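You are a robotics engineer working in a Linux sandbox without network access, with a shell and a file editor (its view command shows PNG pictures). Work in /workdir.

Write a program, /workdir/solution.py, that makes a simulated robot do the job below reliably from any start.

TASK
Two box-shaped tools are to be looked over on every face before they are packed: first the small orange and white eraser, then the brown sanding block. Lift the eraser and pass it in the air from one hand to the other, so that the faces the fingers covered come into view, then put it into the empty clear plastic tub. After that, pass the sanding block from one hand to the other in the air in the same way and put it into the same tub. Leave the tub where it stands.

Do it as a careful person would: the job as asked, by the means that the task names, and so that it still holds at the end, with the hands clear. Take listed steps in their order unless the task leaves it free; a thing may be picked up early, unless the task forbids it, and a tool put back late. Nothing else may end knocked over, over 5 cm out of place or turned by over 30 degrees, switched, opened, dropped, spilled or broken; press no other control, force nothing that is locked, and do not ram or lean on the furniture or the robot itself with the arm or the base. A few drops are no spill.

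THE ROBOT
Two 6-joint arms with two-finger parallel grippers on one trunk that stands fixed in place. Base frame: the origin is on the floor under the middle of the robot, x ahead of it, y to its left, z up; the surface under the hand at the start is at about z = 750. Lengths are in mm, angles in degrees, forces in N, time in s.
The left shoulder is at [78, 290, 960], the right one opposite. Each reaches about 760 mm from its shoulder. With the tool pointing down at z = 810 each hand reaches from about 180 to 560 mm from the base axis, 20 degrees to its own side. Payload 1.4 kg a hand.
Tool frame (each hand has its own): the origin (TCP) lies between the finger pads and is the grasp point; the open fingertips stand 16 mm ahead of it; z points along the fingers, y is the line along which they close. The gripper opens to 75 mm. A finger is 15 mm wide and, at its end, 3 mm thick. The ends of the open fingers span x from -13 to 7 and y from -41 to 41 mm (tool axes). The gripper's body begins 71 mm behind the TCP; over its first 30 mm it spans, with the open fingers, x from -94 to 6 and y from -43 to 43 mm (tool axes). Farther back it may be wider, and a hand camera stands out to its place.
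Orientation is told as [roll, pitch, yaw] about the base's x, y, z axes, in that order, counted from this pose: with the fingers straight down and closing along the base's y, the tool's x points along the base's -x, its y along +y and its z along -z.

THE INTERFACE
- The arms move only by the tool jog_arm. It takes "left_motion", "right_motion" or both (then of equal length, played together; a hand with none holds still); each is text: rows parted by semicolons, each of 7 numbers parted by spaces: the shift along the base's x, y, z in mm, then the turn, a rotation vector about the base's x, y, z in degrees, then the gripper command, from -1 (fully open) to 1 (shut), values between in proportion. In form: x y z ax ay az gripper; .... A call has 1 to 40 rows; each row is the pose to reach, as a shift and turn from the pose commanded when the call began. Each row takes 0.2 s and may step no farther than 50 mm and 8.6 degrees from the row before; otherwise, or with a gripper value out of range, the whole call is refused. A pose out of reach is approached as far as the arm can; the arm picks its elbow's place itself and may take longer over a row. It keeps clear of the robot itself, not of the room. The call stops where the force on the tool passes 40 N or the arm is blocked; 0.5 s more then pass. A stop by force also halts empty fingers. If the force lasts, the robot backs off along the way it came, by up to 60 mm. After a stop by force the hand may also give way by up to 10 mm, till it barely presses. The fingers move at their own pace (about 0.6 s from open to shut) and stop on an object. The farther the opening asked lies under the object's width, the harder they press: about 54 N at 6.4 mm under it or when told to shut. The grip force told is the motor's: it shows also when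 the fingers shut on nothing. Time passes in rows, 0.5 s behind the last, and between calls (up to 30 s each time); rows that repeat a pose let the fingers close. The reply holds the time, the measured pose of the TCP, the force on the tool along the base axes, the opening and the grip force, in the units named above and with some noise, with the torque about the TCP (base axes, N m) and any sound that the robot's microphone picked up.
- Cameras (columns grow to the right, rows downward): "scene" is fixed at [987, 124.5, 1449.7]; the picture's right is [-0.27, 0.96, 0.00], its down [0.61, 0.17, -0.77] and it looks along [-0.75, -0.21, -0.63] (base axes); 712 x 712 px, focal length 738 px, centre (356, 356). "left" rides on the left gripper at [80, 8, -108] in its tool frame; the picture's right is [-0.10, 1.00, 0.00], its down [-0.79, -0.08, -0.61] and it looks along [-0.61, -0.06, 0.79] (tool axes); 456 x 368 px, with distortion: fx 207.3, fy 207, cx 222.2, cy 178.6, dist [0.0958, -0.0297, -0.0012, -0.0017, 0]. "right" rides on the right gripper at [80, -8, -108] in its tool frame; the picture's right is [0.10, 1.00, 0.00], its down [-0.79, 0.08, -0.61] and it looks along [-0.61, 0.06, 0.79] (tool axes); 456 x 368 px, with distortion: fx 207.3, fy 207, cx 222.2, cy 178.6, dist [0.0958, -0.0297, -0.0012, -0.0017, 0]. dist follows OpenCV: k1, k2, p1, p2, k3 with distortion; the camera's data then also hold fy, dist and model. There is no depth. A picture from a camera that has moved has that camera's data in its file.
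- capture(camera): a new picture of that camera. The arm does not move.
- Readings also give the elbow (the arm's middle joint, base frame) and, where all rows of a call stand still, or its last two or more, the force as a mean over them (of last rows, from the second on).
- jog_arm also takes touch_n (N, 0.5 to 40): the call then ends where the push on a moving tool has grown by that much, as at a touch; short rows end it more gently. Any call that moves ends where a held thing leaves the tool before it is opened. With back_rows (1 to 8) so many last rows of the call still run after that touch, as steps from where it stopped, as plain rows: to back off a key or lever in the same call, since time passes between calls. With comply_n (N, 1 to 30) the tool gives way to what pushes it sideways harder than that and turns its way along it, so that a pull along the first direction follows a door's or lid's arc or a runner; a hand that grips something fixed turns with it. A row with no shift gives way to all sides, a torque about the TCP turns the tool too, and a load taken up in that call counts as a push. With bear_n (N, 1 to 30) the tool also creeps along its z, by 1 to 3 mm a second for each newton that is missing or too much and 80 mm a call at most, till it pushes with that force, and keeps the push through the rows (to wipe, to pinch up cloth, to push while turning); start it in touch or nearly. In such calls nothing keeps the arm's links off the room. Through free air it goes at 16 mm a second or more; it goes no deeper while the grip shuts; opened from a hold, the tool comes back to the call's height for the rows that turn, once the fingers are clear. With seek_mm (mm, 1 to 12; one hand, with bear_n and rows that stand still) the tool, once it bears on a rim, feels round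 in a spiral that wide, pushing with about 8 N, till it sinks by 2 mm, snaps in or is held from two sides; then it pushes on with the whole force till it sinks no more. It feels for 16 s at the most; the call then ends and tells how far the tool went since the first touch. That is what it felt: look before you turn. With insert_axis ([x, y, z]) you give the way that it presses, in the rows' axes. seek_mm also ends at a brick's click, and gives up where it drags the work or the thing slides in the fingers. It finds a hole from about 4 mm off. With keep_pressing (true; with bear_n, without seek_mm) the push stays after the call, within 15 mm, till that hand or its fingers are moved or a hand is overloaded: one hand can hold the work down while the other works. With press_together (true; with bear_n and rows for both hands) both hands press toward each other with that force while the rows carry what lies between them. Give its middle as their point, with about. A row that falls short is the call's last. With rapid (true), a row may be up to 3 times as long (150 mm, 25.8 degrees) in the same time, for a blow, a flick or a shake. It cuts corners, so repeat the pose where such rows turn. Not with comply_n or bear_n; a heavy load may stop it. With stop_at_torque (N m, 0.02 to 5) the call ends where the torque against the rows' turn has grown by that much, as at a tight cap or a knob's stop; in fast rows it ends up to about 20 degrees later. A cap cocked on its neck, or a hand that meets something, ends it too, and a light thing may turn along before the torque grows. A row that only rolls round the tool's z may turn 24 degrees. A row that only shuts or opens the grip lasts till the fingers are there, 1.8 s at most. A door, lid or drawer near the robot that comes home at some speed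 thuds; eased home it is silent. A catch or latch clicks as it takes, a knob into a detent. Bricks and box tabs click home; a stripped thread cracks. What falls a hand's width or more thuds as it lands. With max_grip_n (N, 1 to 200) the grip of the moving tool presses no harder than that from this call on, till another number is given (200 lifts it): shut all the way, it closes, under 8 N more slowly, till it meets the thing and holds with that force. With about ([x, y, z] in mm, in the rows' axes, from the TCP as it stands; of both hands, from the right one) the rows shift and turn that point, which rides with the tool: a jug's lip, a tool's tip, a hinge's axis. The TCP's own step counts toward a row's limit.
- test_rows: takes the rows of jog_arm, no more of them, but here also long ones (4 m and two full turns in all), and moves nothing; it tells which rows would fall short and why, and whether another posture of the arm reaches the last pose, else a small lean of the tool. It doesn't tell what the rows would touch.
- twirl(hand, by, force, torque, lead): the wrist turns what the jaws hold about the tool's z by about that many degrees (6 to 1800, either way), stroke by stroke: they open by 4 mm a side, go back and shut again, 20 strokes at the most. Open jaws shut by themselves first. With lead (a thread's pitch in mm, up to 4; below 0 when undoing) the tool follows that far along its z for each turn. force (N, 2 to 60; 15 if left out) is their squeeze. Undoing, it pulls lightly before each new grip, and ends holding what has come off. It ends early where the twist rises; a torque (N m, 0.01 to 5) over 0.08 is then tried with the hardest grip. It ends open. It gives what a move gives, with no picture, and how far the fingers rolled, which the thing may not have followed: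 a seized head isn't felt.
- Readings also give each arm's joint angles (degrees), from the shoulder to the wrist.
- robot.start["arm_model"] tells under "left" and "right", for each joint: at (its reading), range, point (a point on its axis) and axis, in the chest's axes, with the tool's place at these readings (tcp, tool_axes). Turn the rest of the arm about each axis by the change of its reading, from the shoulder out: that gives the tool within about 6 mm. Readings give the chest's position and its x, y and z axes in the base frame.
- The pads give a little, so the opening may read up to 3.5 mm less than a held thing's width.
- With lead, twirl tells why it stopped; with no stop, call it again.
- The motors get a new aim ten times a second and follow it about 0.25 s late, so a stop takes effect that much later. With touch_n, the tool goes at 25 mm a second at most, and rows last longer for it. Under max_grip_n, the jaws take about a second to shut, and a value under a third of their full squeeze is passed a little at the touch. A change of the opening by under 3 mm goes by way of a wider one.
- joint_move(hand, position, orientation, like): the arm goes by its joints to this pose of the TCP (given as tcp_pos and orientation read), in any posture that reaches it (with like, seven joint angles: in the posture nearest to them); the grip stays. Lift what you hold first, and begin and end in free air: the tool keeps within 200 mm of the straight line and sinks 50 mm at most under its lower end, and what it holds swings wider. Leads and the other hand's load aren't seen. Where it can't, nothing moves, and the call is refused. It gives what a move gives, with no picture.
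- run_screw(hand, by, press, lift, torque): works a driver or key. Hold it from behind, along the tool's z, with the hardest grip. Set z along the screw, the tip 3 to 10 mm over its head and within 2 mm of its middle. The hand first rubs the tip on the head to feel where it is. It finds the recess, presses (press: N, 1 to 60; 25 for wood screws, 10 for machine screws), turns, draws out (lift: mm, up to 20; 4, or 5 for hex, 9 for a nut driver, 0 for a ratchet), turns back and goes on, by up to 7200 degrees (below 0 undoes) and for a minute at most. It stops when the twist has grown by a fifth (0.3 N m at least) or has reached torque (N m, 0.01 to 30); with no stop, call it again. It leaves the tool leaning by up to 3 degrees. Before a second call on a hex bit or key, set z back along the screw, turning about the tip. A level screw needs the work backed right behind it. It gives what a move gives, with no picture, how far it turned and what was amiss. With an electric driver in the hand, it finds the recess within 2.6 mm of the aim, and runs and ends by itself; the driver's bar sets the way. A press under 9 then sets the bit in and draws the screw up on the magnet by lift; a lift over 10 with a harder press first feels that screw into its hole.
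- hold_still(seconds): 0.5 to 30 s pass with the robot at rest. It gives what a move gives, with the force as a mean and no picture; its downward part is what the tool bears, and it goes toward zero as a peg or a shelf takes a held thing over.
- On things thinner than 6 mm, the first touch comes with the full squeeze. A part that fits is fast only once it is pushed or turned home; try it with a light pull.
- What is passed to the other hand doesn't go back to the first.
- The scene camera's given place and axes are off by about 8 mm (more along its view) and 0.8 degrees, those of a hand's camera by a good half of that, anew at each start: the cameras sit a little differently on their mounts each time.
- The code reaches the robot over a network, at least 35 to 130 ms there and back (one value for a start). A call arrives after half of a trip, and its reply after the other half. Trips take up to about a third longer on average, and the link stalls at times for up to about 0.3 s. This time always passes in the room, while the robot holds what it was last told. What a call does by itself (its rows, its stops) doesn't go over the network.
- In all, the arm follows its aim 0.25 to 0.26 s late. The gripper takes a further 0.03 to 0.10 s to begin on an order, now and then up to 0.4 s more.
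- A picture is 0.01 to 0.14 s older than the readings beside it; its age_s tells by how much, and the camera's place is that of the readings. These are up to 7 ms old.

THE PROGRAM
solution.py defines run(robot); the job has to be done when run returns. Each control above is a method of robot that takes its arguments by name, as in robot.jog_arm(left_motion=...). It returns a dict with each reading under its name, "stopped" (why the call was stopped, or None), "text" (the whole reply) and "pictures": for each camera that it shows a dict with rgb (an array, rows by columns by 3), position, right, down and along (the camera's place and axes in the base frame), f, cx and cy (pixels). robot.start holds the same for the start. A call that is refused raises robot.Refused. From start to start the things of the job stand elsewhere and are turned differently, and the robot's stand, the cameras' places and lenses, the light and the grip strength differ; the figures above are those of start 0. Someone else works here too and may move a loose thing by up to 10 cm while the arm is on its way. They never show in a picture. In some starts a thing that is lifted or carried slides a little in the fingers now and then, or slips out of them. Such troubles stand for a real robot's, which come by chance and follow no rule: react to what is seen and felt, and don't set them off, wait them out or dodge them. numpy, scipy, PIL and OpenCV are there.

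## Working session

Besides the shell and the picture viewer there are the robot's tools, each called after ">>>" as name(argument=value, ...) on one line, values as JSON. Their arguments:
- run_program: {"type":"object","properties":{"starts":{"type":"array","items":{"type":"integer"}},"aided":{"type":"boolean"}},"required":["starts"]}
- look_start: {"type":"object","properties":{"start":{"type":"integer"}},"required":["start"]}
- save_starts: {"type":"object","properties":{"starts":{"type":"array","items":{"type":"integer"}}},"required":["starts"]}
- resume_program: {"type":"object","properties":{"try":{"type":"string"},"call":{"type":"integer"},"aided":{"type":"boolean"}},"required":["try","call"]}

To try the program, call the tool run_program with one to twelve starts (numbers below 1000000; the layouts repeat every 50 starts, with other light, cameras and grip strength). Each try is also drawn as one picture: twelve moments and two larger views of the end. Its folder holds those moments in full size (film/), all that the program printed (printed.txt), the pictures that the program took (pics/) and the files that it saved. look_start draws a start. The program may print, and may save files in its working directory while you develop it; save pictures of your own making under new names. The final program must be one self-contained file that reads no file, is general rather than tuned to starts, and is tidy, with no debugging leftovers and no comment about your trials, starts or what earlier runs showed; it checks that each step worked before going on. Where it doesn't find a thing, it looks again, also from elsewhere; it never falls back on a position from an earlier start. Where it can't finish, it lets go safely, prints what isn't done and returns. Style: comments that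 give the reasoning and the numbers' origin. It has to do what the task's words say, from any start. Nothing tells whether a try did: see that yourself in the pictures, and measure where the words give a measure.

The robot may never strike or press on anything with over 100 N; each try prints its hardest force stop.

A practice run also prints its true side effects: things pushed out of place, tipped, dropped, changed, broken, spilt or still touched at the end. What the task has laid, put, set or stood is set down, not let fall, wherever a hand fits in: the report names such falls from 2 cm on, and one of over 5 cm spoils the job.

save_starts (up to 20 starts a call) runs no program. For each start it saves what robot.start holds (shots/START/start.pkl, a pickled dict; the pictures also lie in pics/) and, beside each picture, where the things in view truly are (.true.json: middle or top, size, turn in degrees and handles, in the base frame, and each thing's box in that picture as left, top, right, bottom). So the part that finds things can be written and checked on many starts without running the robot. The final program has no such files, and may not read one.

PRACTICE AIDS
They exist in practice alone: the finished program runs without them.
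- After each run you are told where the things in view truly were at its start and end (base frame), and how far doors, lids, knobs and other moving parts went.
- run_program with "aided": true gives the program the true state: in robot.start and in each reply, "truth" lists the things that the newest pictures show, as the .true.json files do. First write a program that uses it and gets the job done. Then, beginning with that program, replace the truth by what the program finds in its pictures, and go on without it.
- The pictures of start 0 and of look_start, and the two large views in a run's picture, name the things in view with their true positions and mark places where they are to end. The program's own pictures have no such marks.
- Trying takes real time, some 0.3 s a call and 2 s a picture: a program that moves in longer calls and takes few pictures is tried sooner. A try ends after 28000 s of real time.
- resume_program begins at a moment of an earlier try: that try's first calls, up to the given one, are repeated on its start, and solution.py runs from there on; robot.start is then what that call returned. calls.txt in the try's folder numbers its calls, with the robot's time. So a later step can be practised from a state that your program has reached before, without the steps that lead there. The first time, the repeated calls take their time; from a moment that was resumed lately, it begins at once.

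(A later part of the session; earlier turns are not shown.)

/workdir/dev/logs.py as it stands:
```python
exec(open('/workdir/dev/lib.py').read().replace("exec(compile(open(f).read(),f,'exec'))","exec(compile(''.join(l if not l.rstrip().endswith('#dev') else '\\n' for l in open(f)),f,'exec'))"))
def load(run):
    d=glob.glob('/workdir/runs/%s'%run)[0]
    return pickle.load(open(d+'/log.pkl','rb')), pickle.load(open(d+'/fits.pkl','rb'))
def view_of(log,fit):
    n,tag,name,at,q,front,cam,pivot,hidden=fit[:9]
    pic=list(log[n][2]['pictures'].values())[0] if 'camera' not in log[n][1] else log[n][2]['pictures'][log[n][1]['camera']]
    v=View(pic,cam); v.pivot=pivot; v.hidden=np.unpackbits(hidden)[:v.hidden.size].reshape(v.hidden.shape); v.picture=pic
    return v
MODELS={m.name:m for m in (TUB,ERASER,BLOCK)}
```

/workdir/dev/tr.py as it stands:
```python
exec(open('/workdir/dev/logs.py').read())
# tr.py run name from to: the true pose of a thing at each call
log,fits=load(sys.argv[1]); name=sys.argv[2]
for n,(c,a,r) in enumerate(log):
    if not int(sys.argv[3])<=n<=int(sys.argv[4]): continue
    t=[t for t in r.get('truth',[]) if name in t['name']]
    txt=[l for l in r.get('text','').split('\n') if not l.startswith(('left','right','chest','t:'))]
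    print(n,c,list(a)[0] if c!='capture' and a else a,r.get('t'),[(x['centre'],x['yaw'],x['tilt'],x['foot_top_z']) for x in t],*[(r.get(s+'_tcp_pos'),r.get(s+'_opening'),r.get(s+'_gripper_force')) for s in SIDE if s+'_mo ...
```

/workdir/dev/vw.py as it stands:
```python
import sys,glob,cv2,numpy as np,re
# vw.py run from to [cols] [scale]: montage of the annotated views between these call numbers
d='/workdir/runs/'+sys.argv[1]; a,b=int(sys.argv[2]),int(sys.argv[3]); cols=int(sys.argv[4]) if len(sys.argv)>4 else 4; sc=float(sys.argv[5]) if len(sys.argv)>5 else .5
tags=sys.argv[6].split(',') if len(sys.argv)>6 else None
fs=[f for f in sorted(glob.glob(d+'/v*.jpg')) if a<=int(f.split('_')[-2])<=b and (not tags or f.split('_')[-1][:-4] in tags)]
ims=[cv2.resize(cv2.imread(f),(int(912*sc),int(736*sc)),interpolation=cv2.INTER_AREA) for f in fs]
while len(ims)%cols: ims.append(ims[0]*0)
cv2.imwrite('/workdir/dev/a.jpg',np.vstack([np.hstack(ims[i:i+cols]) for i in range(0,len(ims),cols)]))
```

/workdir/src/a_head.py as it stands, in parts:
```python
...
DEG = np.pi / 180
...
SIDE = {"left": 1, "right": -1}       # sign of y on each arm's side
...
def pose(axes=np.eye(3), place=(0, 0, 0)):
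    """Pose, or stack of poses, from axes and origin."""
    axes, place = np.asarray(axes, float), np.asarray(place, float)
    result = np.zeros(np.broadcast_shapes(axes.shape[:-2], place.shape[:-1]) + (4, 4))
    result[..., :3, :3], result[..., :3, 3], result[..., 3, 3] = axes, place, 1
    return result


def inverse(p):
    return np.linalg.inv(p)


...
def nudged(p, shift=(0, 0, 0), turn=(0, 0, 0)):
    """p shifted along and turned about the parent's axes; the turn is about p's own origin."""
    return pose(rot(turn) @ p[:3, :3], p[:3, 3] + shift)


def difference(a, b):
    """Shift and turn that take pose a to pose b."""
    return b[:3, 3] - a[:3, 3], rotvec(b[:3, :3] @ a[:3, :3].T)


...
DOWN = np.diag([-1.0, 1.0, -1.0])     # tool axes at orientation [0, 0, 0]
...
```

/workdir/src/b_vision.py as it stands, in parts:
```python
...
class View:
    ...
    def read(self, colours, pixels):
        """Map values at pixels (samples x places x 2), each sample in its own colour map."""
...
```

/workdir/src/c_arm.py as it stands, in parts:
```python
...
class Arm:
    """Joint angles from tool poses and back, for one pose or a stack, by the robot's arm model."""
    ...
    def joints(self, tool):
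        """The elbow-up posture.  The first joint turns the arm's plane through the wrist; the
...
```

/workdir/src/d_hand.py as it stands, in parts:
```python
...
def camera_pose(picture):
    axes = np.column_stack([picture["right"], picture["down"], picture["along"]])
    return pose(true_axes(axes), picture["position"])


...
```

```bash
cd /workdir; ls runs | tail -12; cat runs/014_start25/printed.txt; grep -v '    go\|  steer\|travel off' runs/014_start25/notes.txt | cut -c1-200 | head -170
```

```text
010_start8
011_start2
012_start2
013_start1
013_start2
013_start28
014_start23
014_start25
014_start28
014_start37
014_start4
014_start6
The eraser is not where the right hand last saw it.
The sanding block is not where it was seen.
The sanding block is not where it was seen.
The sanding block was not found.
The sanding block is not where it was seen.
The left hand is held up on its way to the sanding block.
The left hand is held up on its way to the sanding block.
The sanding block is not where it was seen.
The sanding block is not where it was seen.
The sanding block was not found.
The sanding block is not where it was seen.
The tub is not where it was seen.
The sanding block has shifted in the right hand.
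Done: the eraser was passed from hand to hand and is in the tub.
Not done: the sanding block is not in the tub.
[0] left mount 0.86
[0] right mount 0.93
[3] board [696.   0. 750.]
[3] survey tub 0.98 (array([589.9,  53.2, 750. ]), 2)
[3] survey sanding block 1.00 (array([535.8, 342.5, 765. ]), 2)
[3] survey eraser 0.92 (array([ 537.6, -156.7,  756. ]), 2)
[3] grasps [('left', np.float64(372.6), 8, 34), ('right', np.float64(4.6), 24, 68)]
[6] hover 0.99 [-7.9 -5.2 -1. ] [-4.1  0.8  1.9]
[6] nearboard [ -20.  -156.7    0. ]
[6] grasp right 4.73 26.01 67.53 [-16.2  -1.6] [1. 0.]
[10] watch eraser 0.08 [-4.1  4.4 -3.7] [ 0.1 -0.3 -1.1]
[10] TROUBLE the eraser is not where the right hand last saw it
[14] board [696.   0. 750.]
[14] survey tub 0.98 (array([589.9,  53.2, 750. ]), 2)
[14] survey sanding block 1.00 (array([535.8, 342.5, 765. ]), 2)
[14] survey eraser 1.00 (array([ 448.5, -199.4,  756. ]), 2)
[14] grasps [('left', np.float64(131.1), 9, 103), ('right', np.float64(0.5), 27, 141)]
[16] hover 1.00 [-9.7 -5.6 -0.5] [1.4 2.5 0.4]
[16] nearboard [  -8.  -199.4    0. ]
[16] grasp right 0.76 26.82 135.23 [-5.7 -0.6] [1. 0.]
[19] watch eraser 1.00 [ 0.1 -2.2  1.6] [-1.   0.3  0.1]
[23] watch eraser 1.00 [0.3 1.  0.1] [ 1.2 -0.9 -0. ]
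[26] watch eraser 1.00 [ 0.3 -1.   0.3] [-0.5  0.3 -0. ]
[27] closed right 21.10 [19.1 -0.   9.4]
[30] load right 0.99 [20.3 -0.  10.4] [-0.   6.5  0. ] op 21.10
[30] passing 26.67 19.95 12.70 [-27.7 -11.1  27.   -0.2  -0.1   0.2] pitch -14.87 [20.1  0.   4.2]
[32] load right 0.99 [19.7 -0.  11.8] [ 0.   4.5 -0. ] op 21.10
[35] pass 0.85 [-10.3  -3.    8.9] [-0.2 -6.6 -4.1]
[38] watch eraser 1.00 [-1.2 -0.7 -1.4] [0.1 0.  0. ]
[41] watch eraser 0.71 [-0.9  0.8 -1.1] [-0.6 -0.6 -0.5]
[43] closed left 10.60 [19.3  0.   4.9]
[48] load left 1.00 [18.1  0.   5.2] [-0.  15.9 -0. ] op 10.80
[48] placing 79.92 17.66 9.10 [ 43.6 -22.4] [-157.5   10.7  -13.4   -6.8] 0.27 floor 4.00
[50] load left 0.98 [16.9 -0.   7.1] [-0.  15.1 -0. ] op 10.80
[50] tub 0.88 [ -0.9 -10.8   7.1] [-0.5 -2.6 -4.1]
[50] placing 71.50 22.55 9.44 [ 43.2 -23.1] [-157.7  -16.7  -14.1   -6.5] 0.31 floor 4.00
[55] load left 1.00 [15.9 -0.   8.5] [-0.  14.3 -0. ] op 10.80
[55] watch tub 0.89 [0.1 0.3 1.6] [ 0.  -0.3 -0.1]
[59] load left 1.00 [15.5 -0.   9.2] [-0. 14. -0.] op 10.80
[59] watch tub 0.81 [-4.2  2.   1.1] [ 0.2  1.2 -0.4]
[65] after 0.90 0.98 [ 44.9 -34.4   9.4] [ 43.2 -23.1  22.8] 2
[67] board [696.   0. 750.]
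[67] survey tub 0.95 (array([589.9,  53. , 750. ]), 2)
[67] survey sanding block 1.00 (array([535.8, 342.5, 765. ]), 2)
[67] grasps [('left', np.float64(3.3), 26, 69), ('right', np.float64(1.9), 27, 33)]
[73] hover 0.00 [ 0.  0. -0.] [0. 0. 0.]
[73] TROUBLE the sanding block is not where it was seen
[76] board [696.   0. 750.]
[76] survey tub 0.95 (array([589.9,  53. , 750. ]), 2)
[76] survey sanding block 0.43 (array([547. , 331.4, 781. ]), 1)
[79] survey sanding block 0.81 (array([542.3, 319. , 765. ]), 2)
[79] grasps [('left', np.float64(3.7), 26, 63), ('right', np.float64(3.6), 26, 21)]
[85] hover 0.00 [ 0.  0. -0.] [0. 0. 0.]
[85] TROUBLE the sanding block is not where it was seen
[88] board [696.   0. 750.]
[88] survey tub 0.96 (array([589.9,  53. , 750. ]), 2)
[88] survey sanding block 0.41 (array([462.3,  57.4, 765. ]), 2)
[90] survey sanding block 0.24 (array([530.7, 299.6, 805. ]), 0)
[92] survey sanding block 0.45 (array([738. , 405.2, 765. ]), 2)
[94] survey sanding block 0.48 (array([606.7, 166.5, 765. ]), 2)
[96] survey sanding block 0.02 (array([624.9, 466.7, 765. ]), 2)
[99] survey sanding block 0.00 (array([449.5, -34.7, 765. ]), 2)
[101] survey sanding block 0.00 (array([551.2, -63.5, 765. ]), 2)
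[103] survey sanding block 0.40 (array([610.4, 275.3, 765. ]), 2)
[105] survey sanding block 0.23 (array([715.4, 401.8, 765. ]), 2)
[106] TROUBLE the sanding block was not found
[108] board [696.   0. 750.]
[108] survey tub 0.95 (array([589.9,  53. , 750. ]), 2)
[108] survey sanding block 1.00 (array([535.8, 342.5, 765. ]), 2)
[108] grasps [('left', np.float64(3.3), 26, 69), ('right', np.float64(1.9), 27, 33)]
[113] hover 0.00 [ 0.  0. -0.] [0. 0. 0.]
[113] TROUBLE the sanding block is not where it was seen
[116] board [696.   0. 750.]
[116] survey tub 0.95 (array([589.9,  53. , 750. ]), 2)
[116] survey sanding block 0.42 (array([547.9, 332.4, 781. ]), 1)
[118] survey sanding block 0.76 (array([542.4, 317.8, 765. ]), 2)
[120] survey sanding block 0.45 (array([738.1, 405. , 765. ]), 2)
[122] survey sanding block 0.94 (array([543.1, 314. , 765. ]), 2)
[122] grasps [('left', np.float64(3.8), 26, 63), ('right', np.float64(4.0), 26, 19)]
[124] hover 0.87 [-10.   23.1   3.2] [-1.7 -0.7  0.2]
[124] nearboard None
[124] grasp left 2.93 26.49 60.13 [-12.8   0.9] [1. 0.]
[130] watch sanding block 0.99 [-4.2  4.2 -2.1] [ 0.8 -0.7 -0.4]
[130] TROUBLE the left hand is held up on its way to the sanding block
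[134] board [696.   0. 750.]
[134] survey tub 0.96 (array([589.9,  53. , 750. ]), 2)
[134] survey sanding block 0.44 (array([547.8, 332.3, 781. ]), 1)
[136] survey sanding block 0.77 (array([542.8, 318.6, 765. ]), 2)
[138] survey sanding block 0.43 (array([737.6, 405. , 765. ]), 2)
[140] survey sanding block 0.92 (array([542.8, 314. , 765. ]), 2)
[140] grasps [('left', np.float64(3.8), 26, 63), ('right', np.float64(4.0), 26, 20)]
[142] hover 0.97 [-9.7 23.5  3.3] [-1.7 -0.6  0.1]
[142] nearboard None
[142] grasp left 2.95 26.56 60.48 [-12.9   0.9] [1. 0.]
[147] watch sanding block 0.85 [-4.   1.  -2.4] [ 0.3 -0.9 -0.5]
[150] watch sanding block 0.89 [-1.4 -0.2  1.6] [ 0.9 -0.8  0.3]
[153] watch sanding block 0.96 [ 1.5  0.8 -1.3] [-0.5  1.  -0.5]
[153] TROUBLE the left hand is held up on its way to the sanding block
[157] board [696.   0. 750.]
[157] survey tub 0.95 (array([589.9,  53. , 750. ]), 2)
[157] survey sanding block 0.43 (array([547.9, 332.4, 781. ]), 1)
[159] survey sanding block 0.80 (array([543.3, 317.7, 765. ]), 2)
[159] grasps [('left', np.float64(3.8), 26, 63), ('right', np.float64(3.6), 26, 20)]
[165] hover 0.00 [ 0.  0. -0.] [0. 0. 0.]
[165] TROUBLE the sanding block is not where it was seen
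[168] board [696.   0. 750.]
[168] survey tub 0.95 (array([589.9,  53. , 750. ]), 2)
[168] survey sanding block 0.35 (array([572.1, 340.1, 765. ]), 2)
[170] survey sanding block 0.76 (array([555. , 316.2, 765. ]), 2)
[172] survey sanding block 0.47 (array([738.9, 403.8, 765. ]), 2)
[174] survey sanding block 0.30 (array([537. , 305.9, 805. ]), 0)
[176] survey sanding block 0.00 (array([429.4, 216.3, 765. ]), 2)
[179] survey sanding block 0.01 (array([ 386.4, -302. ,  765. ]), 2)
[181] survey sanding block 0.00 (array([539.9, -88.6, 765. ]), 2)
[183] survey sanding block 0.00 (array([493.7, 166.3, 765. ]), 2)
[185] survey sanding block 0.01 (array([ 374.8, -212.7,  781. ]), 1)
[186] grasps [('left', np.float64(5.1), 24, 54), ('right', np.float64(2.8), 27, 17)]
[191] hover 0.00 [0. 0. 0.] [0. 0. 0.]
[191] TROUBLE the sanding block is not where it was seen
[194] board [696.   0. 750.]
[194] survey tub 0.95 (array([589.9,  53. , 750. ]), 2)
[194] survey sanding block 0.38 (array([462.1,  57.1, 765. ]), 2)
[196] survey sanding block 0.21 (array([534. , 295.7, 805. ]), 0)
[198] survey sanding block 0.44 (array([739.1, 404.4, 765. ]), 2)
[200] survey sanding block 0.31 (array([535.4, 306.3, 805. ]), 0)
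[202] survey sanding block 0.02 (array([416. , 225.1, 781. ]), 1)
[205] survey sanding block 0.01 (array([ 364. , -292.1,  765. ]), 2)
[207] survey sanding block 0.00 (array([508.5, -38.3, 765. ]), 2)
[209] survey sanding block 0.43 (array([586.7, 234.8, 781. ]), 1)
[211] survey sanding block 0.20 (array([714.6, 409.8, 765. ]), 2)
[212] TROUBLE the sanding block was not found
[214] board [696.   0. 750.]
[214] survey tub 0.96 (array([589.9,  53. , 750. ]), 2)
[214] survey sanding block 1.00 (array([535.8, 342.5, 765. ]), 2)
[214] grasps [('left', np.float64(3.3), 26, 69), ('right', np.float64(1.9), 27, 33)]
[219] hover 0.00 [ 0.  0. -0.] [0. 0. 0.]
[219] TROUBLE the sanding block is not where it was seen
[222] board [696.   0. 750.]
[222] survey tub 0.95 (array([589.9,  53. , 750. ]), 2)
[222] survey sanding block 0.39 (array([569.1, 338.6, 765. ]), 2)
[224] survey sanding block 0.80 (array([542.7, 317.8, 765. ]), 2)
[226] survey sanding block 0.45 (array([738.6, 404.6, 765. ]), 2)
[228] survey sanding block 0.94 (array([543.6, 314.1, 765. ]), 2)
[228] grasps [('left', np.float64(3.8), 26, 62), ('right', np.float64(4.0), 26, 19)]
[230] hover 0.95 [-10.9  22.6   4. ] [-2.2 -0.6 -0.1]
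[230] nearboard None
[230] grasp left 2.99 26.48 59.74 [-13.1   0.7] [1. 0.]
[233] watch sanding block 0.91 [-5.   4.  -2.9] [ 1.5 -1.9  0.2]
[237] watch sanding block 0.90 [-0.8 -1.7  0.5] [ 0.4  0.5 -0.2]
[240] watch sanding block 0.81 [-1.  -0.1  0.5] [ 0.4 -0.5  0.1]
[241] closed left 61.10 [26.4  0.  -2.1]
[244] load left 0.75 [26.4  0.  -2.1] [-0.  12.6 -0. ] op 61.10
[244] passing 34.97 19.04 13.03 [-40.1   9.2  29.7   0.2  -0.1  -0.2] pitch -24.18 [39.3 -0.  -6.2]
[246] load left 0.87 [26.4  0.  -2.1] [-0.  12.6 -0. ] op 61.10
[249] pass 1.00 [ 5.7 -0.5 -3.9] [0.6 0.9 0.8]
[251] watch sanding block 1.00 [ 1.   1.3 -5.7] [-2.3  1.6  0.4]
[253] watch sanding block 1.00 [-0.   0.5 -2. ] [-0.7  0.4 -0.2]
[255] watch sanding block 0.56 [-1.4 -2.6  2.6] [ 1.9 -1.2 -0. ]
[257] closed right 29.10 [39.4  0.  -6.5]
[262] load right 0.74 [39.4  0.  -6.5] [-0.  24.2 -0. ] op 29.10
[262] placing 69.06 13.21 10.91 [-13.7   1. ] [-151.8   21.7  -14.5  -24.2] 0.41 floor 4.00
[264] load right 0.79 [39.4  0.  -6.5] [-0.  24.2 -0. ] op 29.30
[264] tub 0.79 [-9.7 -6.5 -0.3] [-0.9  0.2  1.9]
[264] TROUBLE the tub is not where it was seen
[267] board [696.   0. 750.]
[267] survey tub 0.95 (array([589.9,  53.1, 750. ]), 2)
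[268] load right 0.87 [31.9  0.  -3.1] [ 0.  18.2  0. ] op 29.30
[268] TROUBLE the sanding block has shifted in the right hand
[269] aside 0.00 39.45 89.10 [-5.2 28. ] [41.5 12.3  0.   0. ]
```

```bash
cd /workdir; sed -n '/^\[67\] board/,/^\[76\]/p' runs/014_start25/notes.txt; python3 dev/tr.py 014_start25 sanding 66 75 | cut -c1-260; python3 dev/vw.py 014_start25 67 153 4 0.45 survey,hover,watch >/dev/null; python3 dev/vw.py 014_start25 67 90 3 0.6
```

```text
[67] board [696.   0. 750.]
[67] survey tub 0.95 (array([589.9,  53. , 750. ]), 2)
[67] survey sanding block 1.00 (array([535.8, 342.5, 765. ]), 2)
[67] grasps [('left', np.float64(3.3), 26, 69), ('right', np.float64(1.9), 27, 33)]
[72] right travel off [258.8 329.9   1.8] [-0.  0.  0.] margin 10.31
[73] hover 0.00 [ 0.  0. -0.] [0. 0. 0.]
[73] TROUBLE the sanding block is not where it was seen
[75] right travel off [-2.4  0.3  3.9] [-0. -0.  0.] margin 0.22
[76] board [696.   0. 750.]
66 jog_arm left_motion 138.9 [([528.0, 335.0, 765.0], 39.0, 0, [750.0, 780.0])] ([304.5, 460.6, 991.2], 23.9, 0.0) 
67 capture {'camera': 'scene'} None [([528.0, 335.0, 765.0], 39.0, 0, [750.0, 780.0])]  taken
68 jog_arm right_motion 148.2 [([528.0, 335.0, 765.0], 39.0, 0, [750.0, 780.0])] ([296.7, -459.5, 985.8], 75.1, 0.1) 
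69 jog_arm right_motion 156.7 [([528.0, 335.0, 765.0], 39.0, 0, [750.0, 780.0])] ([308.1, 34.5, 881.8], 75.1, 0.0) 
70 jog_arm right_motion 160.7 [([528.0, 335.0, 765.0], 39.0, 0, [750.0, 780.0])] ([309.8, 36.8, 876.7], 75.1, 0.0) 
71 jog_arm right_motion 163.9 [([528.0, 335.0, 765.0], 39.0, 0, [750.0, 780.0])] ([311.1, 40.4, 878.8], 75.1, 0.0) 
72 jog_arm right_motion 164.9 [([528.0, 335.0, 765.0], 39.0, 0, [750.0, 780.0])] ([312.7, 41.9, 877.9], 75.1, 0.0) 
73 capture {'camera': 'right'} None [([528.0, 335.0, 765.0], 39.0, 0, [750.0, 780.0])]  taken
74 hold_still seconds 166.6 [([528.0, 335.0, 765.0], 39.0, 0, [750.0, 780.0])] 
75 jog_arm right_motion 172.0 [([528.0, 335.0, 765.0], 39.0, 0, [750.0, 780.0])] ([302.4, -460.3, 976.1], 75.1, 0.1) 
```

View /workdir/dev/a.jpg

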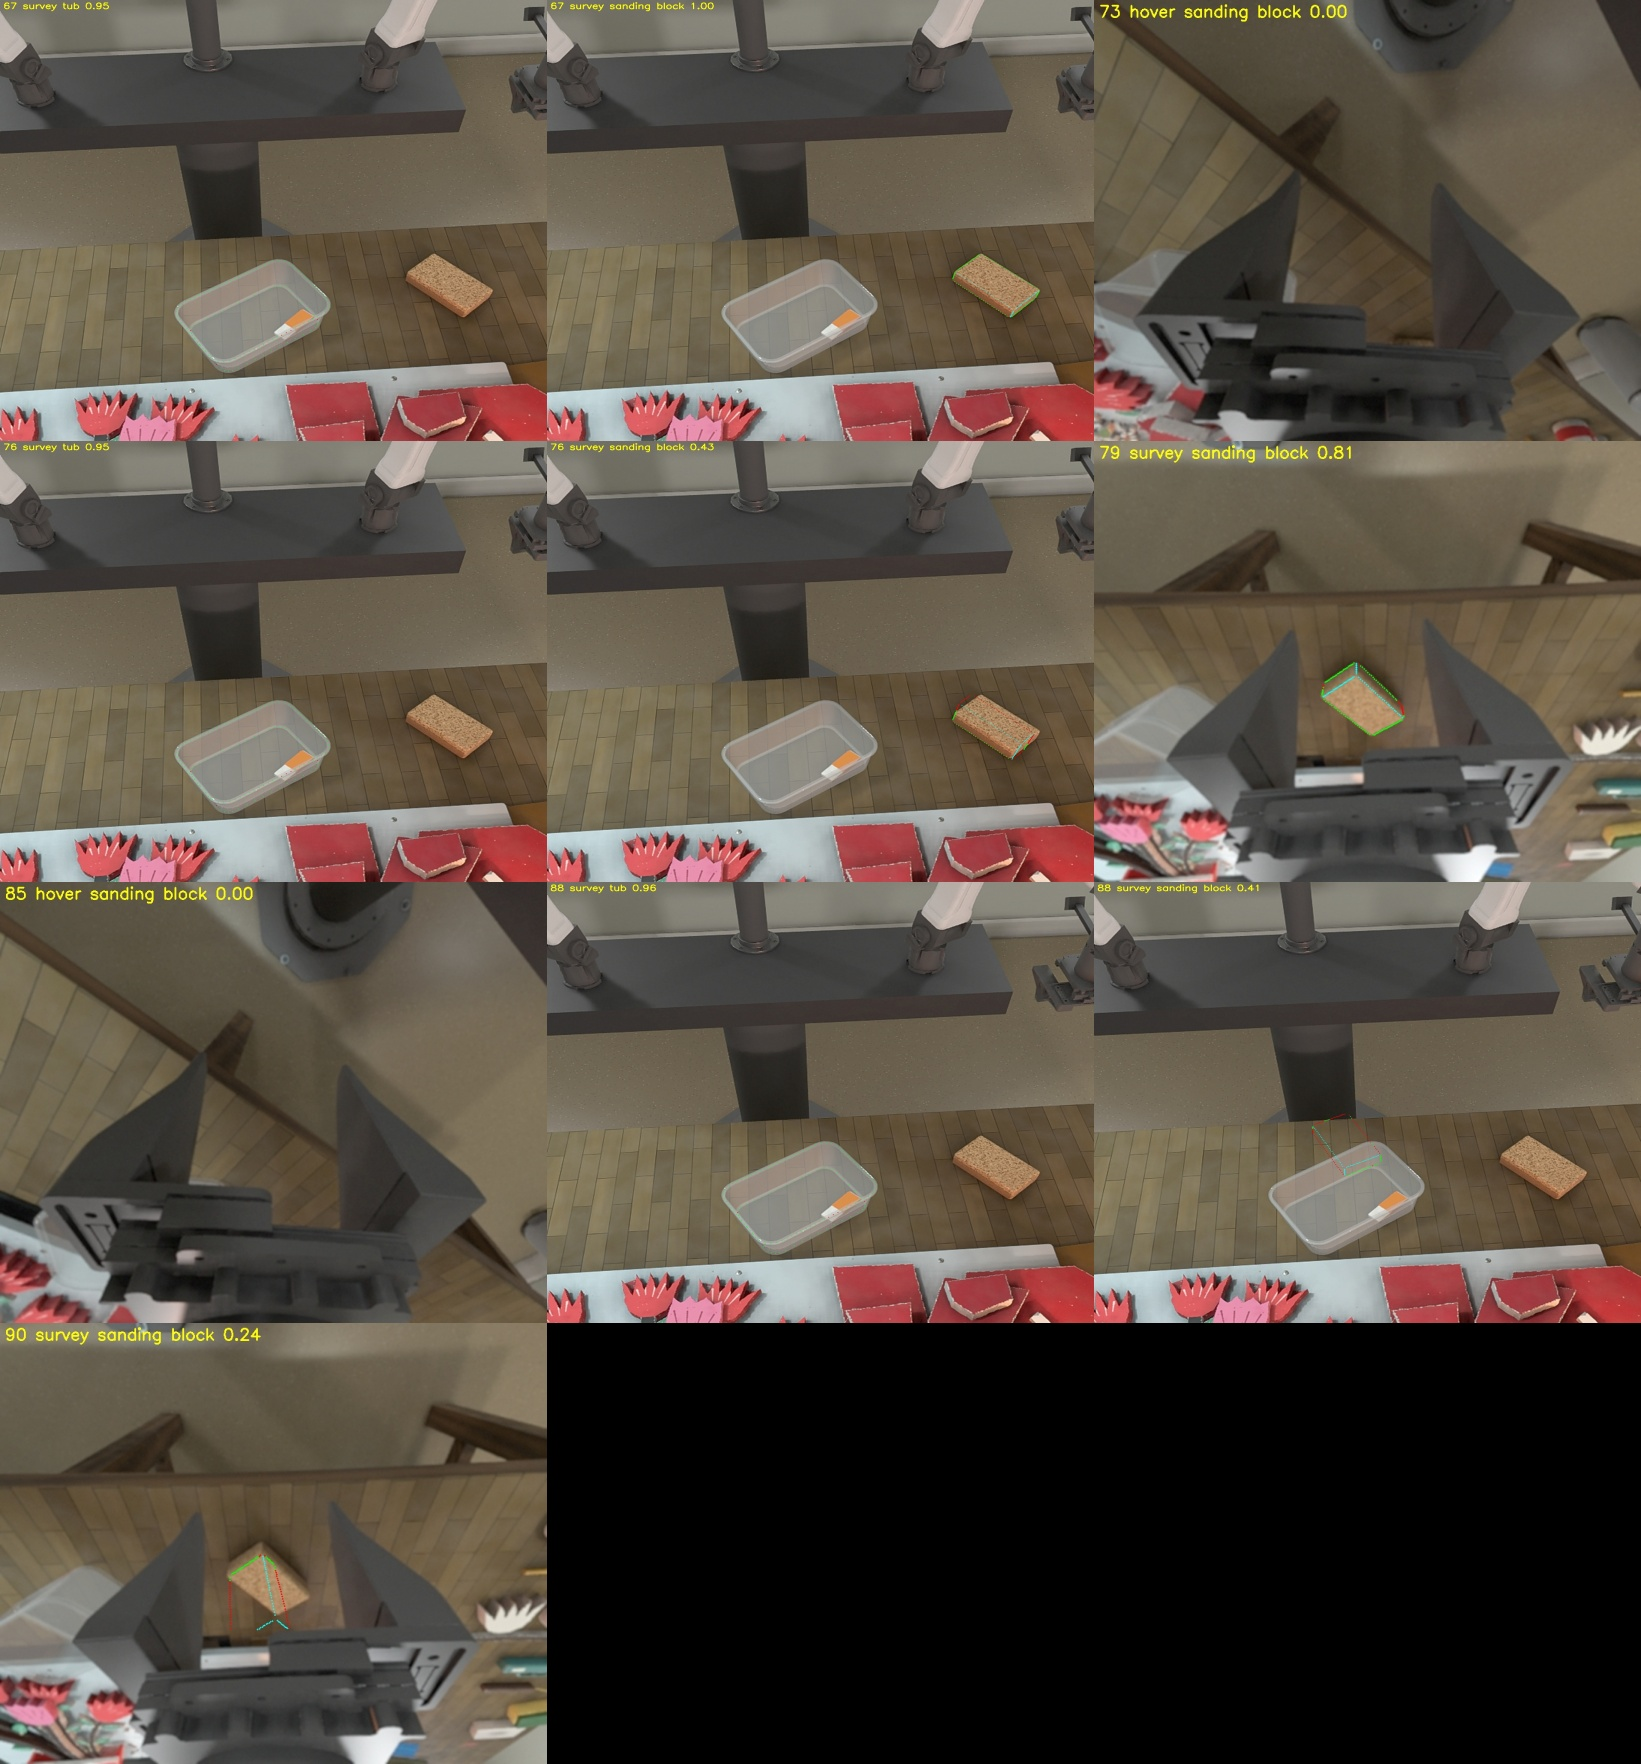

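```bash
cd /workdir; sed -n '/^\[124\] hover/,/^\[157\]/p' runs/014_start25/notes.txt | cut -c1-180; python3 - <<'E'
exec(open('/workdir/dev/logs.py').read())
log,fits=load('014_start25')
a=Arm(log[0][2],'right'); print(a.straight/DEG,a.low/DEG,a.high/DEG,a.at/DEG)
for n in list(range(125,131))+list(range(143,154)):
    c,k,r=log[n]
    if c=='jog_arm': print(n,k['left_motion'].split(';')[-1],len(k['left_motion'].split(';')),r['left_tcp_pos'],r['left_orientation'],r['left_joint angles'],r['left_force'])
E
grep -B8 'held up' runs/014_start4/notes.txt | cut -c1-160
```

```text
[124] hover 0.87 [-10.   23.1   3.2] [-1.7 -0.7  0.2]
[124] nearboard None
[124] grasp left 2.93 26.49 60.13 [-12.8   0.9] [1. 0.]
[125] left travel off [-0.7 -0.8  6.6] [-0. -0. -0.] margin 25.17
[126]     go 67.71 3.40
[127]     go 3.40 3.02
[128]     go 3.02 5.98
[130] watch sanding block 0.99 [-4.2  4.2 -2.1] [ 0.8 -0.7 -0.4]
[130]   steer [-10.    0.3  -5.9] [ 0.7  0.5 -0.5]
[130] TROUBLE the left hand is held up on its way to the sanding block
[133] left travel off [-5.3  0.8 -8.2] [ 0.  0. -0.] margin 11.36
[134] board [696.   0. 750.]
[134] survey tub 0.96 (array([589.9,  53. , 750. ]), 2)
[134] survey sanding block 0.44 (array([547.8, 332.3, 781. ]), 1)
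[135] left travel off [ 0.5 -2.  -5.8] [0. 0. 0.] margin 9.99
[136] survey sanding block 0.77 (array([542.8, 318.6, 765. ]), 2)
[137] left travel off [2.3 0.7 1.9] [-0. -0.  0.] margin 19.39
[138] survey sanding block 0.43 (array([737.6, 405. , 765. ]), 2)
[139] left travel off [ 1.8  1.2 -0.5] [ 0. -0.  0.] margin 11.88
[140] survey sanding block 0.92 (array([542.8, 314. , 765. ]), 2)
[140] grasps [('left', np.float64(3.8), 26, 63), ('right', np.float64(4.0), 26, 20)]
[141] left travel off [-1.5  2.1  0.7] [ 0. -0.  0.] margin 11.85
[142] hover 0.97 [-9.7 23.5  3.3] [-1.7 -0.6  0.1]
[142] nearboard None
[142] grasp left 2.95 26.56 60.48 [-12.9   0.9] [1. 0.]
[143] left travel off [ 0.9 -1.9 10. ] [-0. -0. -0.] margin 23.76
[144]     go 64.71 4.98
[145]     go 4.98 3.07
[146]     go 3.07 2.84
[147] watch sanding block 0.85 [-4.   1.  -2.4] [ 0.3 -0.9 -0.5]
[147]   steer [-4.5  0.8 -4. ] [ 0.4 -1.1 -0.3]
[148]     go 6.09 4.50
[149]     go 4.50 1.58
[150] watch sanding block 0.89 [-1.4 -0.2  1.6] [ 0.9 -0.8  0.3]
[150]   steer [-3.2 -0.9  0.9] [ 0.8 -0.2  0.4]
[151]     go 3.47 5.78
[153] watch sanding block 0.96 [ 1.5  0.8 -1.3] [-0.5  1.  -0.5]
[153]   steer [ -5.2  -1.5 -11.6] [-0.5  2.2 -0.2]
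[153] TROUBLE the left hand is held up on its way to the sanding block
[156] left travel off [-6.8  2.  -7. ] [-0.  0. -0.] margin 11.36
[157] board [696.   0. 750.]
13.760405312153816 [-148.   -88.    35.8  -88.     2.  -118. ] [173. 118. 175.  88. 178. 118.] [-26.6   5.8  91.8  82.1  90.5 -26.5]
125 -6.54 29.81 4.67 -2.07 -0.02 0.40 -1.00 1 [532.3, 343.3, 876.8] [-2.2, -12.2, 34.9] [-6.4, 46.4, 0.0, 62.1, 59.7, 93.9, 27.9] [-1.2, -0.3, -0.7]
126 9.96 6.77 -77.32 -0.49 0.85 -0.61 -1.00 10 [542.7, 349.8, 810.7] [-2.3, -12.1, 34.3] [-7.0, 52.9, 0.0, 65.7, 49.6, 93.5, 26.7] [-3.5, -0.2, 1.0]
127 7.02 1.21 3.35 -0.09 -1.25 0.00 -1.00 1 [548.7, 351.2, 812.1] [-3.2, -12.8, 34.6] [-7.2, 53.2, 0.0, 64.8, 49.1, 93.0, 26.7] [-7.6, -1.1, -0.1]
128 -4.42 -2.53 6.86 0.77 0.29 -0.37 -1.00 2 [542.5, 348.7, 806.4] [-2.4, -12.0, 34.1] [-6.9, 53.1, 0.0, 66.3, 48.8, 93.3, 26.6] [6.8, 0.2, -1.2]
129 4.42 2.53 -6.86 -0.77 -0.29 0.37 -1.00 2 [552.1, 351.8, 815.0] [-3.4, -13.5, 34.6] [-7.2, 53.1, 0.0, 64.4, 48.9, 93.1, 26.6] [2.7, -0.8, 1.9]
143 -9.64 30.53 3.68 -2.11 0.12 0.17 -1.00 2 [530.6, 344.7, 873.5] [-1.4, -11.8, 35.0] [-6.4, 47.1, 0.0, 61.7, 60.2, 94.4, 28.0] [4.2, 0.3, -0.5]
144 11.70 5.63 -73.95 -0.85 0.06 -1.00 -1.00 10 [545.1, 349.6, 815.7] [-3.0, -12.9, 34.1] [-7.0, 52.0, 0.0, 66.2, 48.9, 93.2, 26.4] [-0.1, -0.4, 0.9]
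145 2.95 2.94 -1.77 0.54 0.20 0.75 -1.00 1 [545.0, 351.9, 808.3] [-2.6, -12.5, 34.4] [-7.3, 53.2, 0.0, 65.7, 48.8, 93.3, 26.4] [-7.7, -1.0, -0.5]
146 -0.11 -6.44 2.68 -0.73 0.24 -0.69 -1.00 1 [546.7, 348.8, 812.9] [-2.7, -12.3, 34.0] [-7.0, 53.3, 0.0, 64.4, 50.1, 93.1, 26.5] [-5.3, 0.0, -0.4]
148 -3.75 6.19 4.34 1.13 -2.14 0.25 -1.00 2 [539.7, 350.5, 805.3] [-3.0, -12.8, 34.3] [-7.3, 51.5, 0.0, 69.6, 46.2, 93.1, 26.4] [7.1, -0.2, -1.1]
149 6.54 -3.72 6.91 0.46 -1.25 -0.92 -1.00 2 [543.4, 349.7, 809.9] [-3.2, -14.0, 33.7] [-7.0, 50.9, 0.0, 69.7, 45.5, 93.4, 25.9] [3.4, 1.2, -1.5]
151 -3.01 -1.17 1.06 0.70 -0.24 0.80 -1.00 1 [544.0, 349.8, 815.2] [-2.9, -15.2, 34.1] [-6.7, 49.6, 0.0, 70.8, 44.7, 94.3, 26.4] [7.4, 0.8, -0.9]
152 3.01 1.17 -1.06 -0.70 0.24 -0.80 -1.00 1 [547.8, 351.3, 820.8] [-3.3, -15.6, 33.8] [-6.9, 49.6, 0.0, 69.5, 45.4, 94.0, 25.9] [2.5, -0.2, 0.2]
[99] placing 13.60 15.71 11.88 [-7.4 -1.7] [-7.4  8.1 -6.2 -8.9] 0.48 floor 4.00
[100] right travel off [ 1.2 -2.5  0. ] [ 0.  0. -0.] margin 15.72
[101]     go 25.43 2.54
[102]     go 2.54 2.88
[103]     go 2.88 4.50
[105] load right 0.97 [31.1  0.  -2.5] [-0.  24.2 -0. ] op 29.10
[105] watch tub 0.92 [-3.1  1.   4.5] [-0.6  1.2 -0.7]
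[105]   steer [-0.3  2.9  8. ] [-0.8  1.2 -0.7]
[105] TROUBLE the right hand is held up on its way to the tub
```

```bash
cd /workdir; cat > dev/t_play.py <<'E'
exec(open('/workdir/dev/logs.py').read())
np.set_printoptions(precision=2,suppress=True,linewidth=200)
def series(run):
    log=pickle.load(open(glob.glob('/workdir/runs/'+run)[0]+'/log.pkl','rb')); out={}
    for side in SIDE:
        arm=Arm(log[0][2],side)
        def tool(r): return pose(Rotation.from_euler('xyz',r[side+'_orientation'],degrees=True).as_matrix()@DOWN,r[side+'_tcp_pos'])
        cur=tool(log[0][2]); rows=[]
        for n,(c,k,r) in enumerate(log):
            if c=='jog_arm' and side+'_motion' in k:
                v=np.array(k[side+'_motion'].split(';')[-1].split(),float)
                asked=arm.joints(nudged(cur,v[:3],v[3:6]*DEG))-arm.joints(cur)
                moved=arm.joints(tool(r))-arm.joints(cur)
                rows.append((n,asked/DEG,moved/DEG,np.linalg.norm(v[:3]),len(k[side+'_motion'].split(';')),arm.joints(tool(r))/DEG))
            if side+'_tcp_pos' in r: cur=tool(r)
        out[side]=rows
    return out
if __name__=='__main__':
  for run in sorted(glob.glob('/workdir/runs/01[34]_*')):
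    s=series(run.split('/')[-1])
    for side in SIDE:
        est=[]
        for j in range(6):
            vals=[];last=0;acc=0;far=0
            for n,a,m,d,nr,q in s[side]:
                acc+=a[j]-m[j]; far=max(far,d)
                if abs(m[j])>0.15:
                    if last*m[j]<0 and far<100: vals.append(acc*np.sign(m[j])/2)
                    last=np.sign(m[j]);acc=0;far=0
            est.append('%.2f±%.2f(%d)'%(np.median(vals),np.median(np.abs(vals-np.median(vals)))*1.5,len(vals)) if vals else '-')
        print(run[-11:],side[0],*est)
E
python3 dev/t_play.py
```

```text
/013_start1 l 0.14±0.05(4) 1.01±0.03(3) 0.17±0.02(4) 0.06±0.07(3) 0.22±0.05(4) 0.37±0.13(2)
/013_start1 r 0.17±0.01(4) 0.69±0.05(3) 0.30±0.08(6) -0.06±0.45(2) 0.27±0.06(3) 0.33±0.00(3)
/013_start2 l 0.15±0.09(9) 0.62±0.12(9) 0.33±0.41(10) 0.17±0.41(11) 0.20±0.07(7) 0.29±0.18(11)
/013_start2 r 0.15±0.07(21) 0.62±0.26(14) 0.18±0.16(16) 0.01±0.10(16) 0.27±0.11(16) 0.24±0.11(14)
013_start28 l 0.24±0.07(6) 0.62±0.05(4) 0.38±0.31(6) 0.13±0.15(9) 0.39±0.12(6) 0.35±0.09(7)
013_start28 r 0.16±0.07(15) 0.65±0.27(18) 0.15±0.43(27) 0.14±0.79(20) 0.22±0.17(17) 0.17±0.14(18)
014_start23 l 0.18±0.06(9) 0.76±0.15(13) -0.03±0.27(17) 0.07±0.36(10) 0.22±0.13(13) 0.17±0.16(12)
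014_start23 r 0.18±0.06(18) 0.82±0.22(13) 0.37±0.20(25) 0.20±0.24(17) 0.29±0.14(19) 0.26±0.10(11)
014_start25 l 0.12±0.05(16) 0.80±0.25(16) 0.20±0.19(25) 0.12±0.33(20) 0.25±0.10(20) 0.20±0.08(11)
014_start25 r 0.18±0.05(4) 0.76±0.08(4) 0.31±0.21(9) 0.26±0.49(13) 0.27±0.03(6) 0.18±0.11(6)
014_start28 l 0.24±0.01(3) 0.62±0.06(7) 0.23±0.15(9) 0.16±0.13(6) 0.27±0.11(7) 0.20±0.09(11)
014_start28 r 0.20±0.04(9) 0.69±0.16(10) 0.26±0.14(12) 0.10±0.16(10) 0.43±0.14(6) 0.19±0.09(12)
014_start37 l 0.15±0.06(9) 0.71±0.07(6) 0.30±0.32(16) 0.23±0.17(9) 0.29±0.11(8) 0.23±0.11(8)
014_start37 r 0.18±0.05(13) 0.71±0.18(18) 0.26±0.16(18) 0.12±0.21(21) 0.23±0.11(20) 0.15±0.14(18)
/014_start4 l 0.11±0.02(4) 0.76±0.18(6) 0.36±0.26(8) 0.09±0.11(6) 0.19±0.12(8) 0.28±0.05(5)
/014_start4 r 0.19±0.06(9) 0.79±0.13(10) 0.19±0.24(16) 0.03±0.15(16) 0.32±0.06(9) 0.27±0.08(15)
/014_start6 l 0.11±0.03(9) 0.76±0.08(10) 0.31±0.31(7) 0.18±0.31(13) 0.27±0.08(13) 0.19±0.07(7)
/014_start6 r 0.17±0.07(14) 0.59±0.21(12) 0.32±0.18(20) 0.15±0.33(17) 0.41±0.32(13) 0.27±0.15(7)
```

```bash
cd /workdir; python3 - <<'E'
__name__='x'
exec(open('/workdir/dev/t_play.py').read())
s=series('014_start25')['left']
for n,a,m,d,nr,q in s:
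    if 122<n<155 or 228<n<243: print(n,nr,'%.0f'%d,'asked',a,'moved',m,'q',q.round(0))
E
```

```text
123 7 229 asked [-26.15  -0.57   4.71 -17.1    7.11   7.04] moved [-26.08   0.12   3.86 -16.03   6.71   6.93] q [-2. 47. 61. 60. 96. 31.]
125 1 31 asked [-4.37 -1.31  1.31 -0.16 -2.86 -3.45] moved [-4.32 -0.34  1.07 -0.35 -2.36 -2.88] q [-6. 46. 62. 60. 94. 28.]
126 10 78 asked [ -0.79   8.01   3.28 -10.47  -0.65  -1.3 ] moved [ -0.66   6.32   3.82 -10.18  -0.39  -1.23] q [-7. 53. 66. 50. 93. 27.]
127 1 8 asked [-0.12  0.3  -1.26 -0.27 -0.26 -0.07] moved [-0.24  0.39 -0.98 -0.44 -0.48 -0.03] q [-7. 53. 65. 49. 93. 27.]
128 2 9 asked [ 0.51 -1.5   1.13  0.56  0.81 -0.04] moved [ 0.32 -0.11  1.47 -0.3   0.32 -0.08] q [-7. 53. 66. 49. 93. 27.]
129 2 9 asked [-0.51  1.54 -1.23 -0.5  -0.81  0.03] moved [-0.28  0.04 -1.99  0.16 -0.18  0.03] q [-7. 53. 64. 49. 93. 27.]
132 5 66 asked [ 0.85 -6.59 -2.49 10.99  0.79  1.41] moved [ 0.62 -4.98 -1.68 10.56  0.43  1.07] q [-7. 48. 63. 59. 93. 28.]
133 9 282 asked [-22.79 -36.39  28.84  17.36  -3.49 -56.95] moved [-22.64 -36.05  26.39  18.74  -4.23 -56.4 ] q [-29.  12.  89.  78.  89. -29.]
135 5 160 asked [ 23.97   2.12  17.84 -19.24   0.75  23.56] moved [ 23.3    0.91  17.83 -18.86   0.15  22.9 ] q [ -6.  13. 107.  59.  89.  -6.]
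137 4 101 asked [  1.9   22.97 -31.58   9.45   0.59   1.89] moved [  1.99  22.57 -30.48   8.85   0.6    1.79] q [-4. 36. 77. 68. 90. -4.]
139 7 219 asked [ 28.09  11.24 -19.45   8.11  -0.01  28.29] moved [ 28.25  11.04 -19.18   8.14  -0.27  28.15] q [24. 47. 57. 76. 90. 24.]
141 7 230 asked [-26.39  -0.38   4.32 -17.04   6.92   6.84] moved [-26.25   0.92   2.15 -15.48   6.62   6.94] q [-2. 48. 60. 61. 96. 31.]
143 2 32 asked [-4.48 -2.03  2.8  -0.82 -2.97 -3.78] moved [-4.44 -0.48  2.26 -0.52 -1.97 -2.9 ] q [-6. 47. 62. 60. 94. 28.]
144 10 75 asked [ -0.78   7.48   3.49 -10.92  -1.16  -1.59] moved [ -0.68   4.95   4.5  -11.27  -1.25  -1.7 ] q [-7. 52. 66. 49. 93. 26.]
145 1 5 asked [-0.1   1.12 -1.7   0.74  0.69  0.51] moved [-0.21  1.15 -0.43 -0.17  0.2   0.14] q [-7. 53. 66. 49. 93. 26.]
146 1 7 asked [ 0.51 -0.02 -0.58  0.93 -0.72 -0.03] moved [ 0.32  0.2  -1.45  1.38 -0.19 -0.06] q [-7. 53. 64. 50. 93. 26.]
148 2 8 asked [-0.48 -3.57  5.7  -4.42  0.78 -0.42] moved [-0.31 -1.85  5.26 -4.   -0.05 -0.07] q [-7. 51. 70. 46. 93. 26.]
149 2 10 asked [ 0.64 -0.33 -0.95 -0.04  0.23 -0.35] moved [ 0.28 -0.65  0.18 -0.71  0.27 -0.44] q [-7. 51. 70. 45. 93. 26.]
151 1 3 asked [ 0.34 -1.2   1.96 -1.02  0.92  0.94] moved [ 0.29 -1.23  1.05 -0.73  0.97  0.54] q [-7. 50. 71. 45. 94. 26.]
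152 1 3 asked [-0.34  1.21 -1.98  1.03 -0.93 -0.93] moved [-0.19  0.04 -1.33  0.72 -0.31 -0.53] q [-7. 50. 70. 45. 94. 26.]
229 7 228 asked [-26.09  -0.87   5.44 -17.36   6.9    7.25] moved [-26.04  -0.3    5.5  -16.84   6.58   7.01] q [-2. 47. 62. 60. 96. 31.]
231 1 31 asked [-4.5  -1.35  0.58  0.41 -3.37 -3.68] moved [-4.71 -0.45  0.27  0.34 -3.21 -3.17] q [-7. 46. 62. 60. 93. 27.]
232 10 79 asked [ -0.56   8.11   3.28 -10.95  -0.33  -1.26] moved [ -0.36   6.29   4.13 -11.18  -0.26  -0.91] q [-7. 53. 66. 49. 93. 27.]
234 2 10 asked [ 0.5  -4.5   6.22 -4.97  1.87 -0.1 ] moved [ 0.31 -3.44  6.45 -5.27  1.55  0.01] q [-7. 49. 73. 43. 94. 27.]
235 2 11 asked [-0.6   1.74 -0.92  0.71 -0.87 -0.12] moved [-0.29  0.24 -0.61  0.53 -0.39 -0.25] q [-7. 49. 72. 44. 94. 26.]
236 1 7 asked [ 0.48  0.11  1.08 -0.62  0.71  0.53] moved [ 0.25  0.3   0.49 -0.46  0.24  0.28] q [-7. 50. 72. 44. 94. 27.]
238 5 35 asked [-0.6   5.33 -2.25 -3.44  0.2  -0.89] moved [-0.47  5.43 -2.19 -2.51  0.07 -0.38] q [-7. 55. 70. 41. 94. 26.]
239 2 8 asked [ 0.68 -1.49  1.33 -0.92  0.14 -0.12] moved [ 0.38 -0.14  0.86 -1.37  0.03 -0.29] q [-7. 55. 71. 40. 94. 26.]
241 2 0 asked [0. 0. 0. 0. 0. 0.] moved [-0.01  0.01  0.05 -0.03  0.04 -0.2 ] q [-7. 55. 71. 40. 94. 26.]
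```

```bash
cd /workdir; python3 - <<'E'
exec(open('/workdir/dev/logs.py').read())
np.set_printoptions(precision=1,suppress=True,linewidth=200)
for run in ['014_start25','014_start4','014_start6']:
  log,fits=load(run); allv=[]
  for side in SIDE:
    def tool(r): return pose(Rotation.from_euler('xyz',r[side+'_orientation'],degrees=True).as_matrix()@DOWN,r[side+'_tcp_pos'])
    mount=inverse(tool(log[0][2]))@camera_pose(log[0][2]['pictures'][side])
    for n,(c,k,r) in enumerate(log):
        if c=='capture' and k['camera']==side and log[n-1][0]=='jog_arm' and side+'_motion' in log[n-1][1]:
            t=camera_pose(r['pictures'][side])@inverse(mount)
            d=difference(tool(log[n-1][2]),t); allv.append(np.linalg.norm(d[0]))
            if run=='014_start25' and side=='left' and 120<n<156: print(n,d[0],d[1]/DEG, log[n-1][2]['t'])
  print(run,np.percentile(allv,[50,90,100]))
log,fits=load('014_start25')
for n in range(125,133): print(n,log[n][0],log[n][2].get('t'),log[n][2].get('left_tcp_pos'),log[n][2].get('left_joint angles'))
print(log[128][2]['text'])
E
```

```text
122 [-0.3 -0.3  0.4] [ 0.  0. -0.] 282.1
124 [-0.7 -0.2  0.7] [ 0.  -0.1  0.1] 288.1
130 [-0.3 -0.7  0.3] [-0.1 -0.2 -0.1] 295.9
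136 [-0.2  0.1  0.4] [ 0.   0.  -0.1] 307.0
138 [-0.  -0.1  0.2] [ 0. -0. -0.] 309.6
140 [ 0.1 -0.3  0.3] [ 0.  -0.  -0.1] 314.2
142 [-0.8  0.6  0.3] [ 0.3 -0.   0.1] 322.3
147 [-0.4 -0.7  0. ] [-0.  0. -0.] 329.5
150 [-0.7 -0.5  0.1] [ 0.1  0.1 -0. ] 332.0
153 [-0.5 -2.1 -0.1] [-0.1  0.  -0.3] 334.1
014_start25 [0.5 0.9 2.2]
014_start4 [0.5 1.6 2. ]
014_start6 [0.6 1.2 2.2]
125 jog_arm 290.4 [532.3, 343.3, 876.8] [-6.4, 46.4, 0.0, 62.1, 59.7, 93.9, 27.9]
126 jog_arm 293.0 [542.7, 349.8, 810.7] [-7.0, 52.9, 0.0, 65.7, 49.6, 93.5, 26.7]
127 jog_arm 293.8 [548.7, 351.2, 812.1] [-7.2, 53.2, 0.0, 64.8, 49.1, 93.0, 26.7]
128 jog_arm 294.8 [542.5, 348.7, 806.4] [-6.9, 53.1, 0.0, 66.3, 48.8, 93.3, 26.6]
129 jog_arm 295.9 [552.1, 351.8, 815.0] [-7.2, 53.1, 0.0, 64.4, 48.9, 93.1, 26.6]
130 capture None None None
131 hold_still 297.9 [552.4, 351.6, 814.8] [-7.2, 53.2, 0.0, 64.4, 48.8, 93.0, 26.5]
132 jog_arm 299.5 [527.6, 343.9, 860.6] [-6.6, 48.1, 0.0, 62.7, 59.3, 93.5, 27.5]
t: 294.8
left_tcp_pos: [542.5, 348.7, 806.4]
left_orientation: [-2.4, -12.0, 34.1]
left_force: [6.8, 0.2, -1.2]
left_wrist_torque: [-0.03, 0.05, 0.01]
left_opening: 74.5
left_gripper_force: 0.1
left_joint angles: [-6.9, 53.1, 0.0, 66.3, 48.8, 93.3, 26.6]
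left_elbow: [289.5, 325.7, 1118.5]
right_tcp_pos: [299.6, -460.5, 974.7]
right_orientation: [0.3, 0.7, 0.0]
right_force: [3.1, -0.3, 0.1]
right_wrist_torque: [0.06, 0.02, -0.05]
right_opening: 75.1
right_gripper_force: 0.1
right_joint angles: [-29.5, 12.4, 0.0, 92.1, 76.2, 90.1, -29.5]
right_elbow: [127.7, -340.0, 1217.2]
left joints allow a turn about the tool's z of: [150.0, -90.0]
chest position: [0.2, 0.1, 960.0]
chest axes: [[1.0, 0.0, 0.0], [0.0, 1.0, 0.0], [0.0, 0.0, 1.0]]
```

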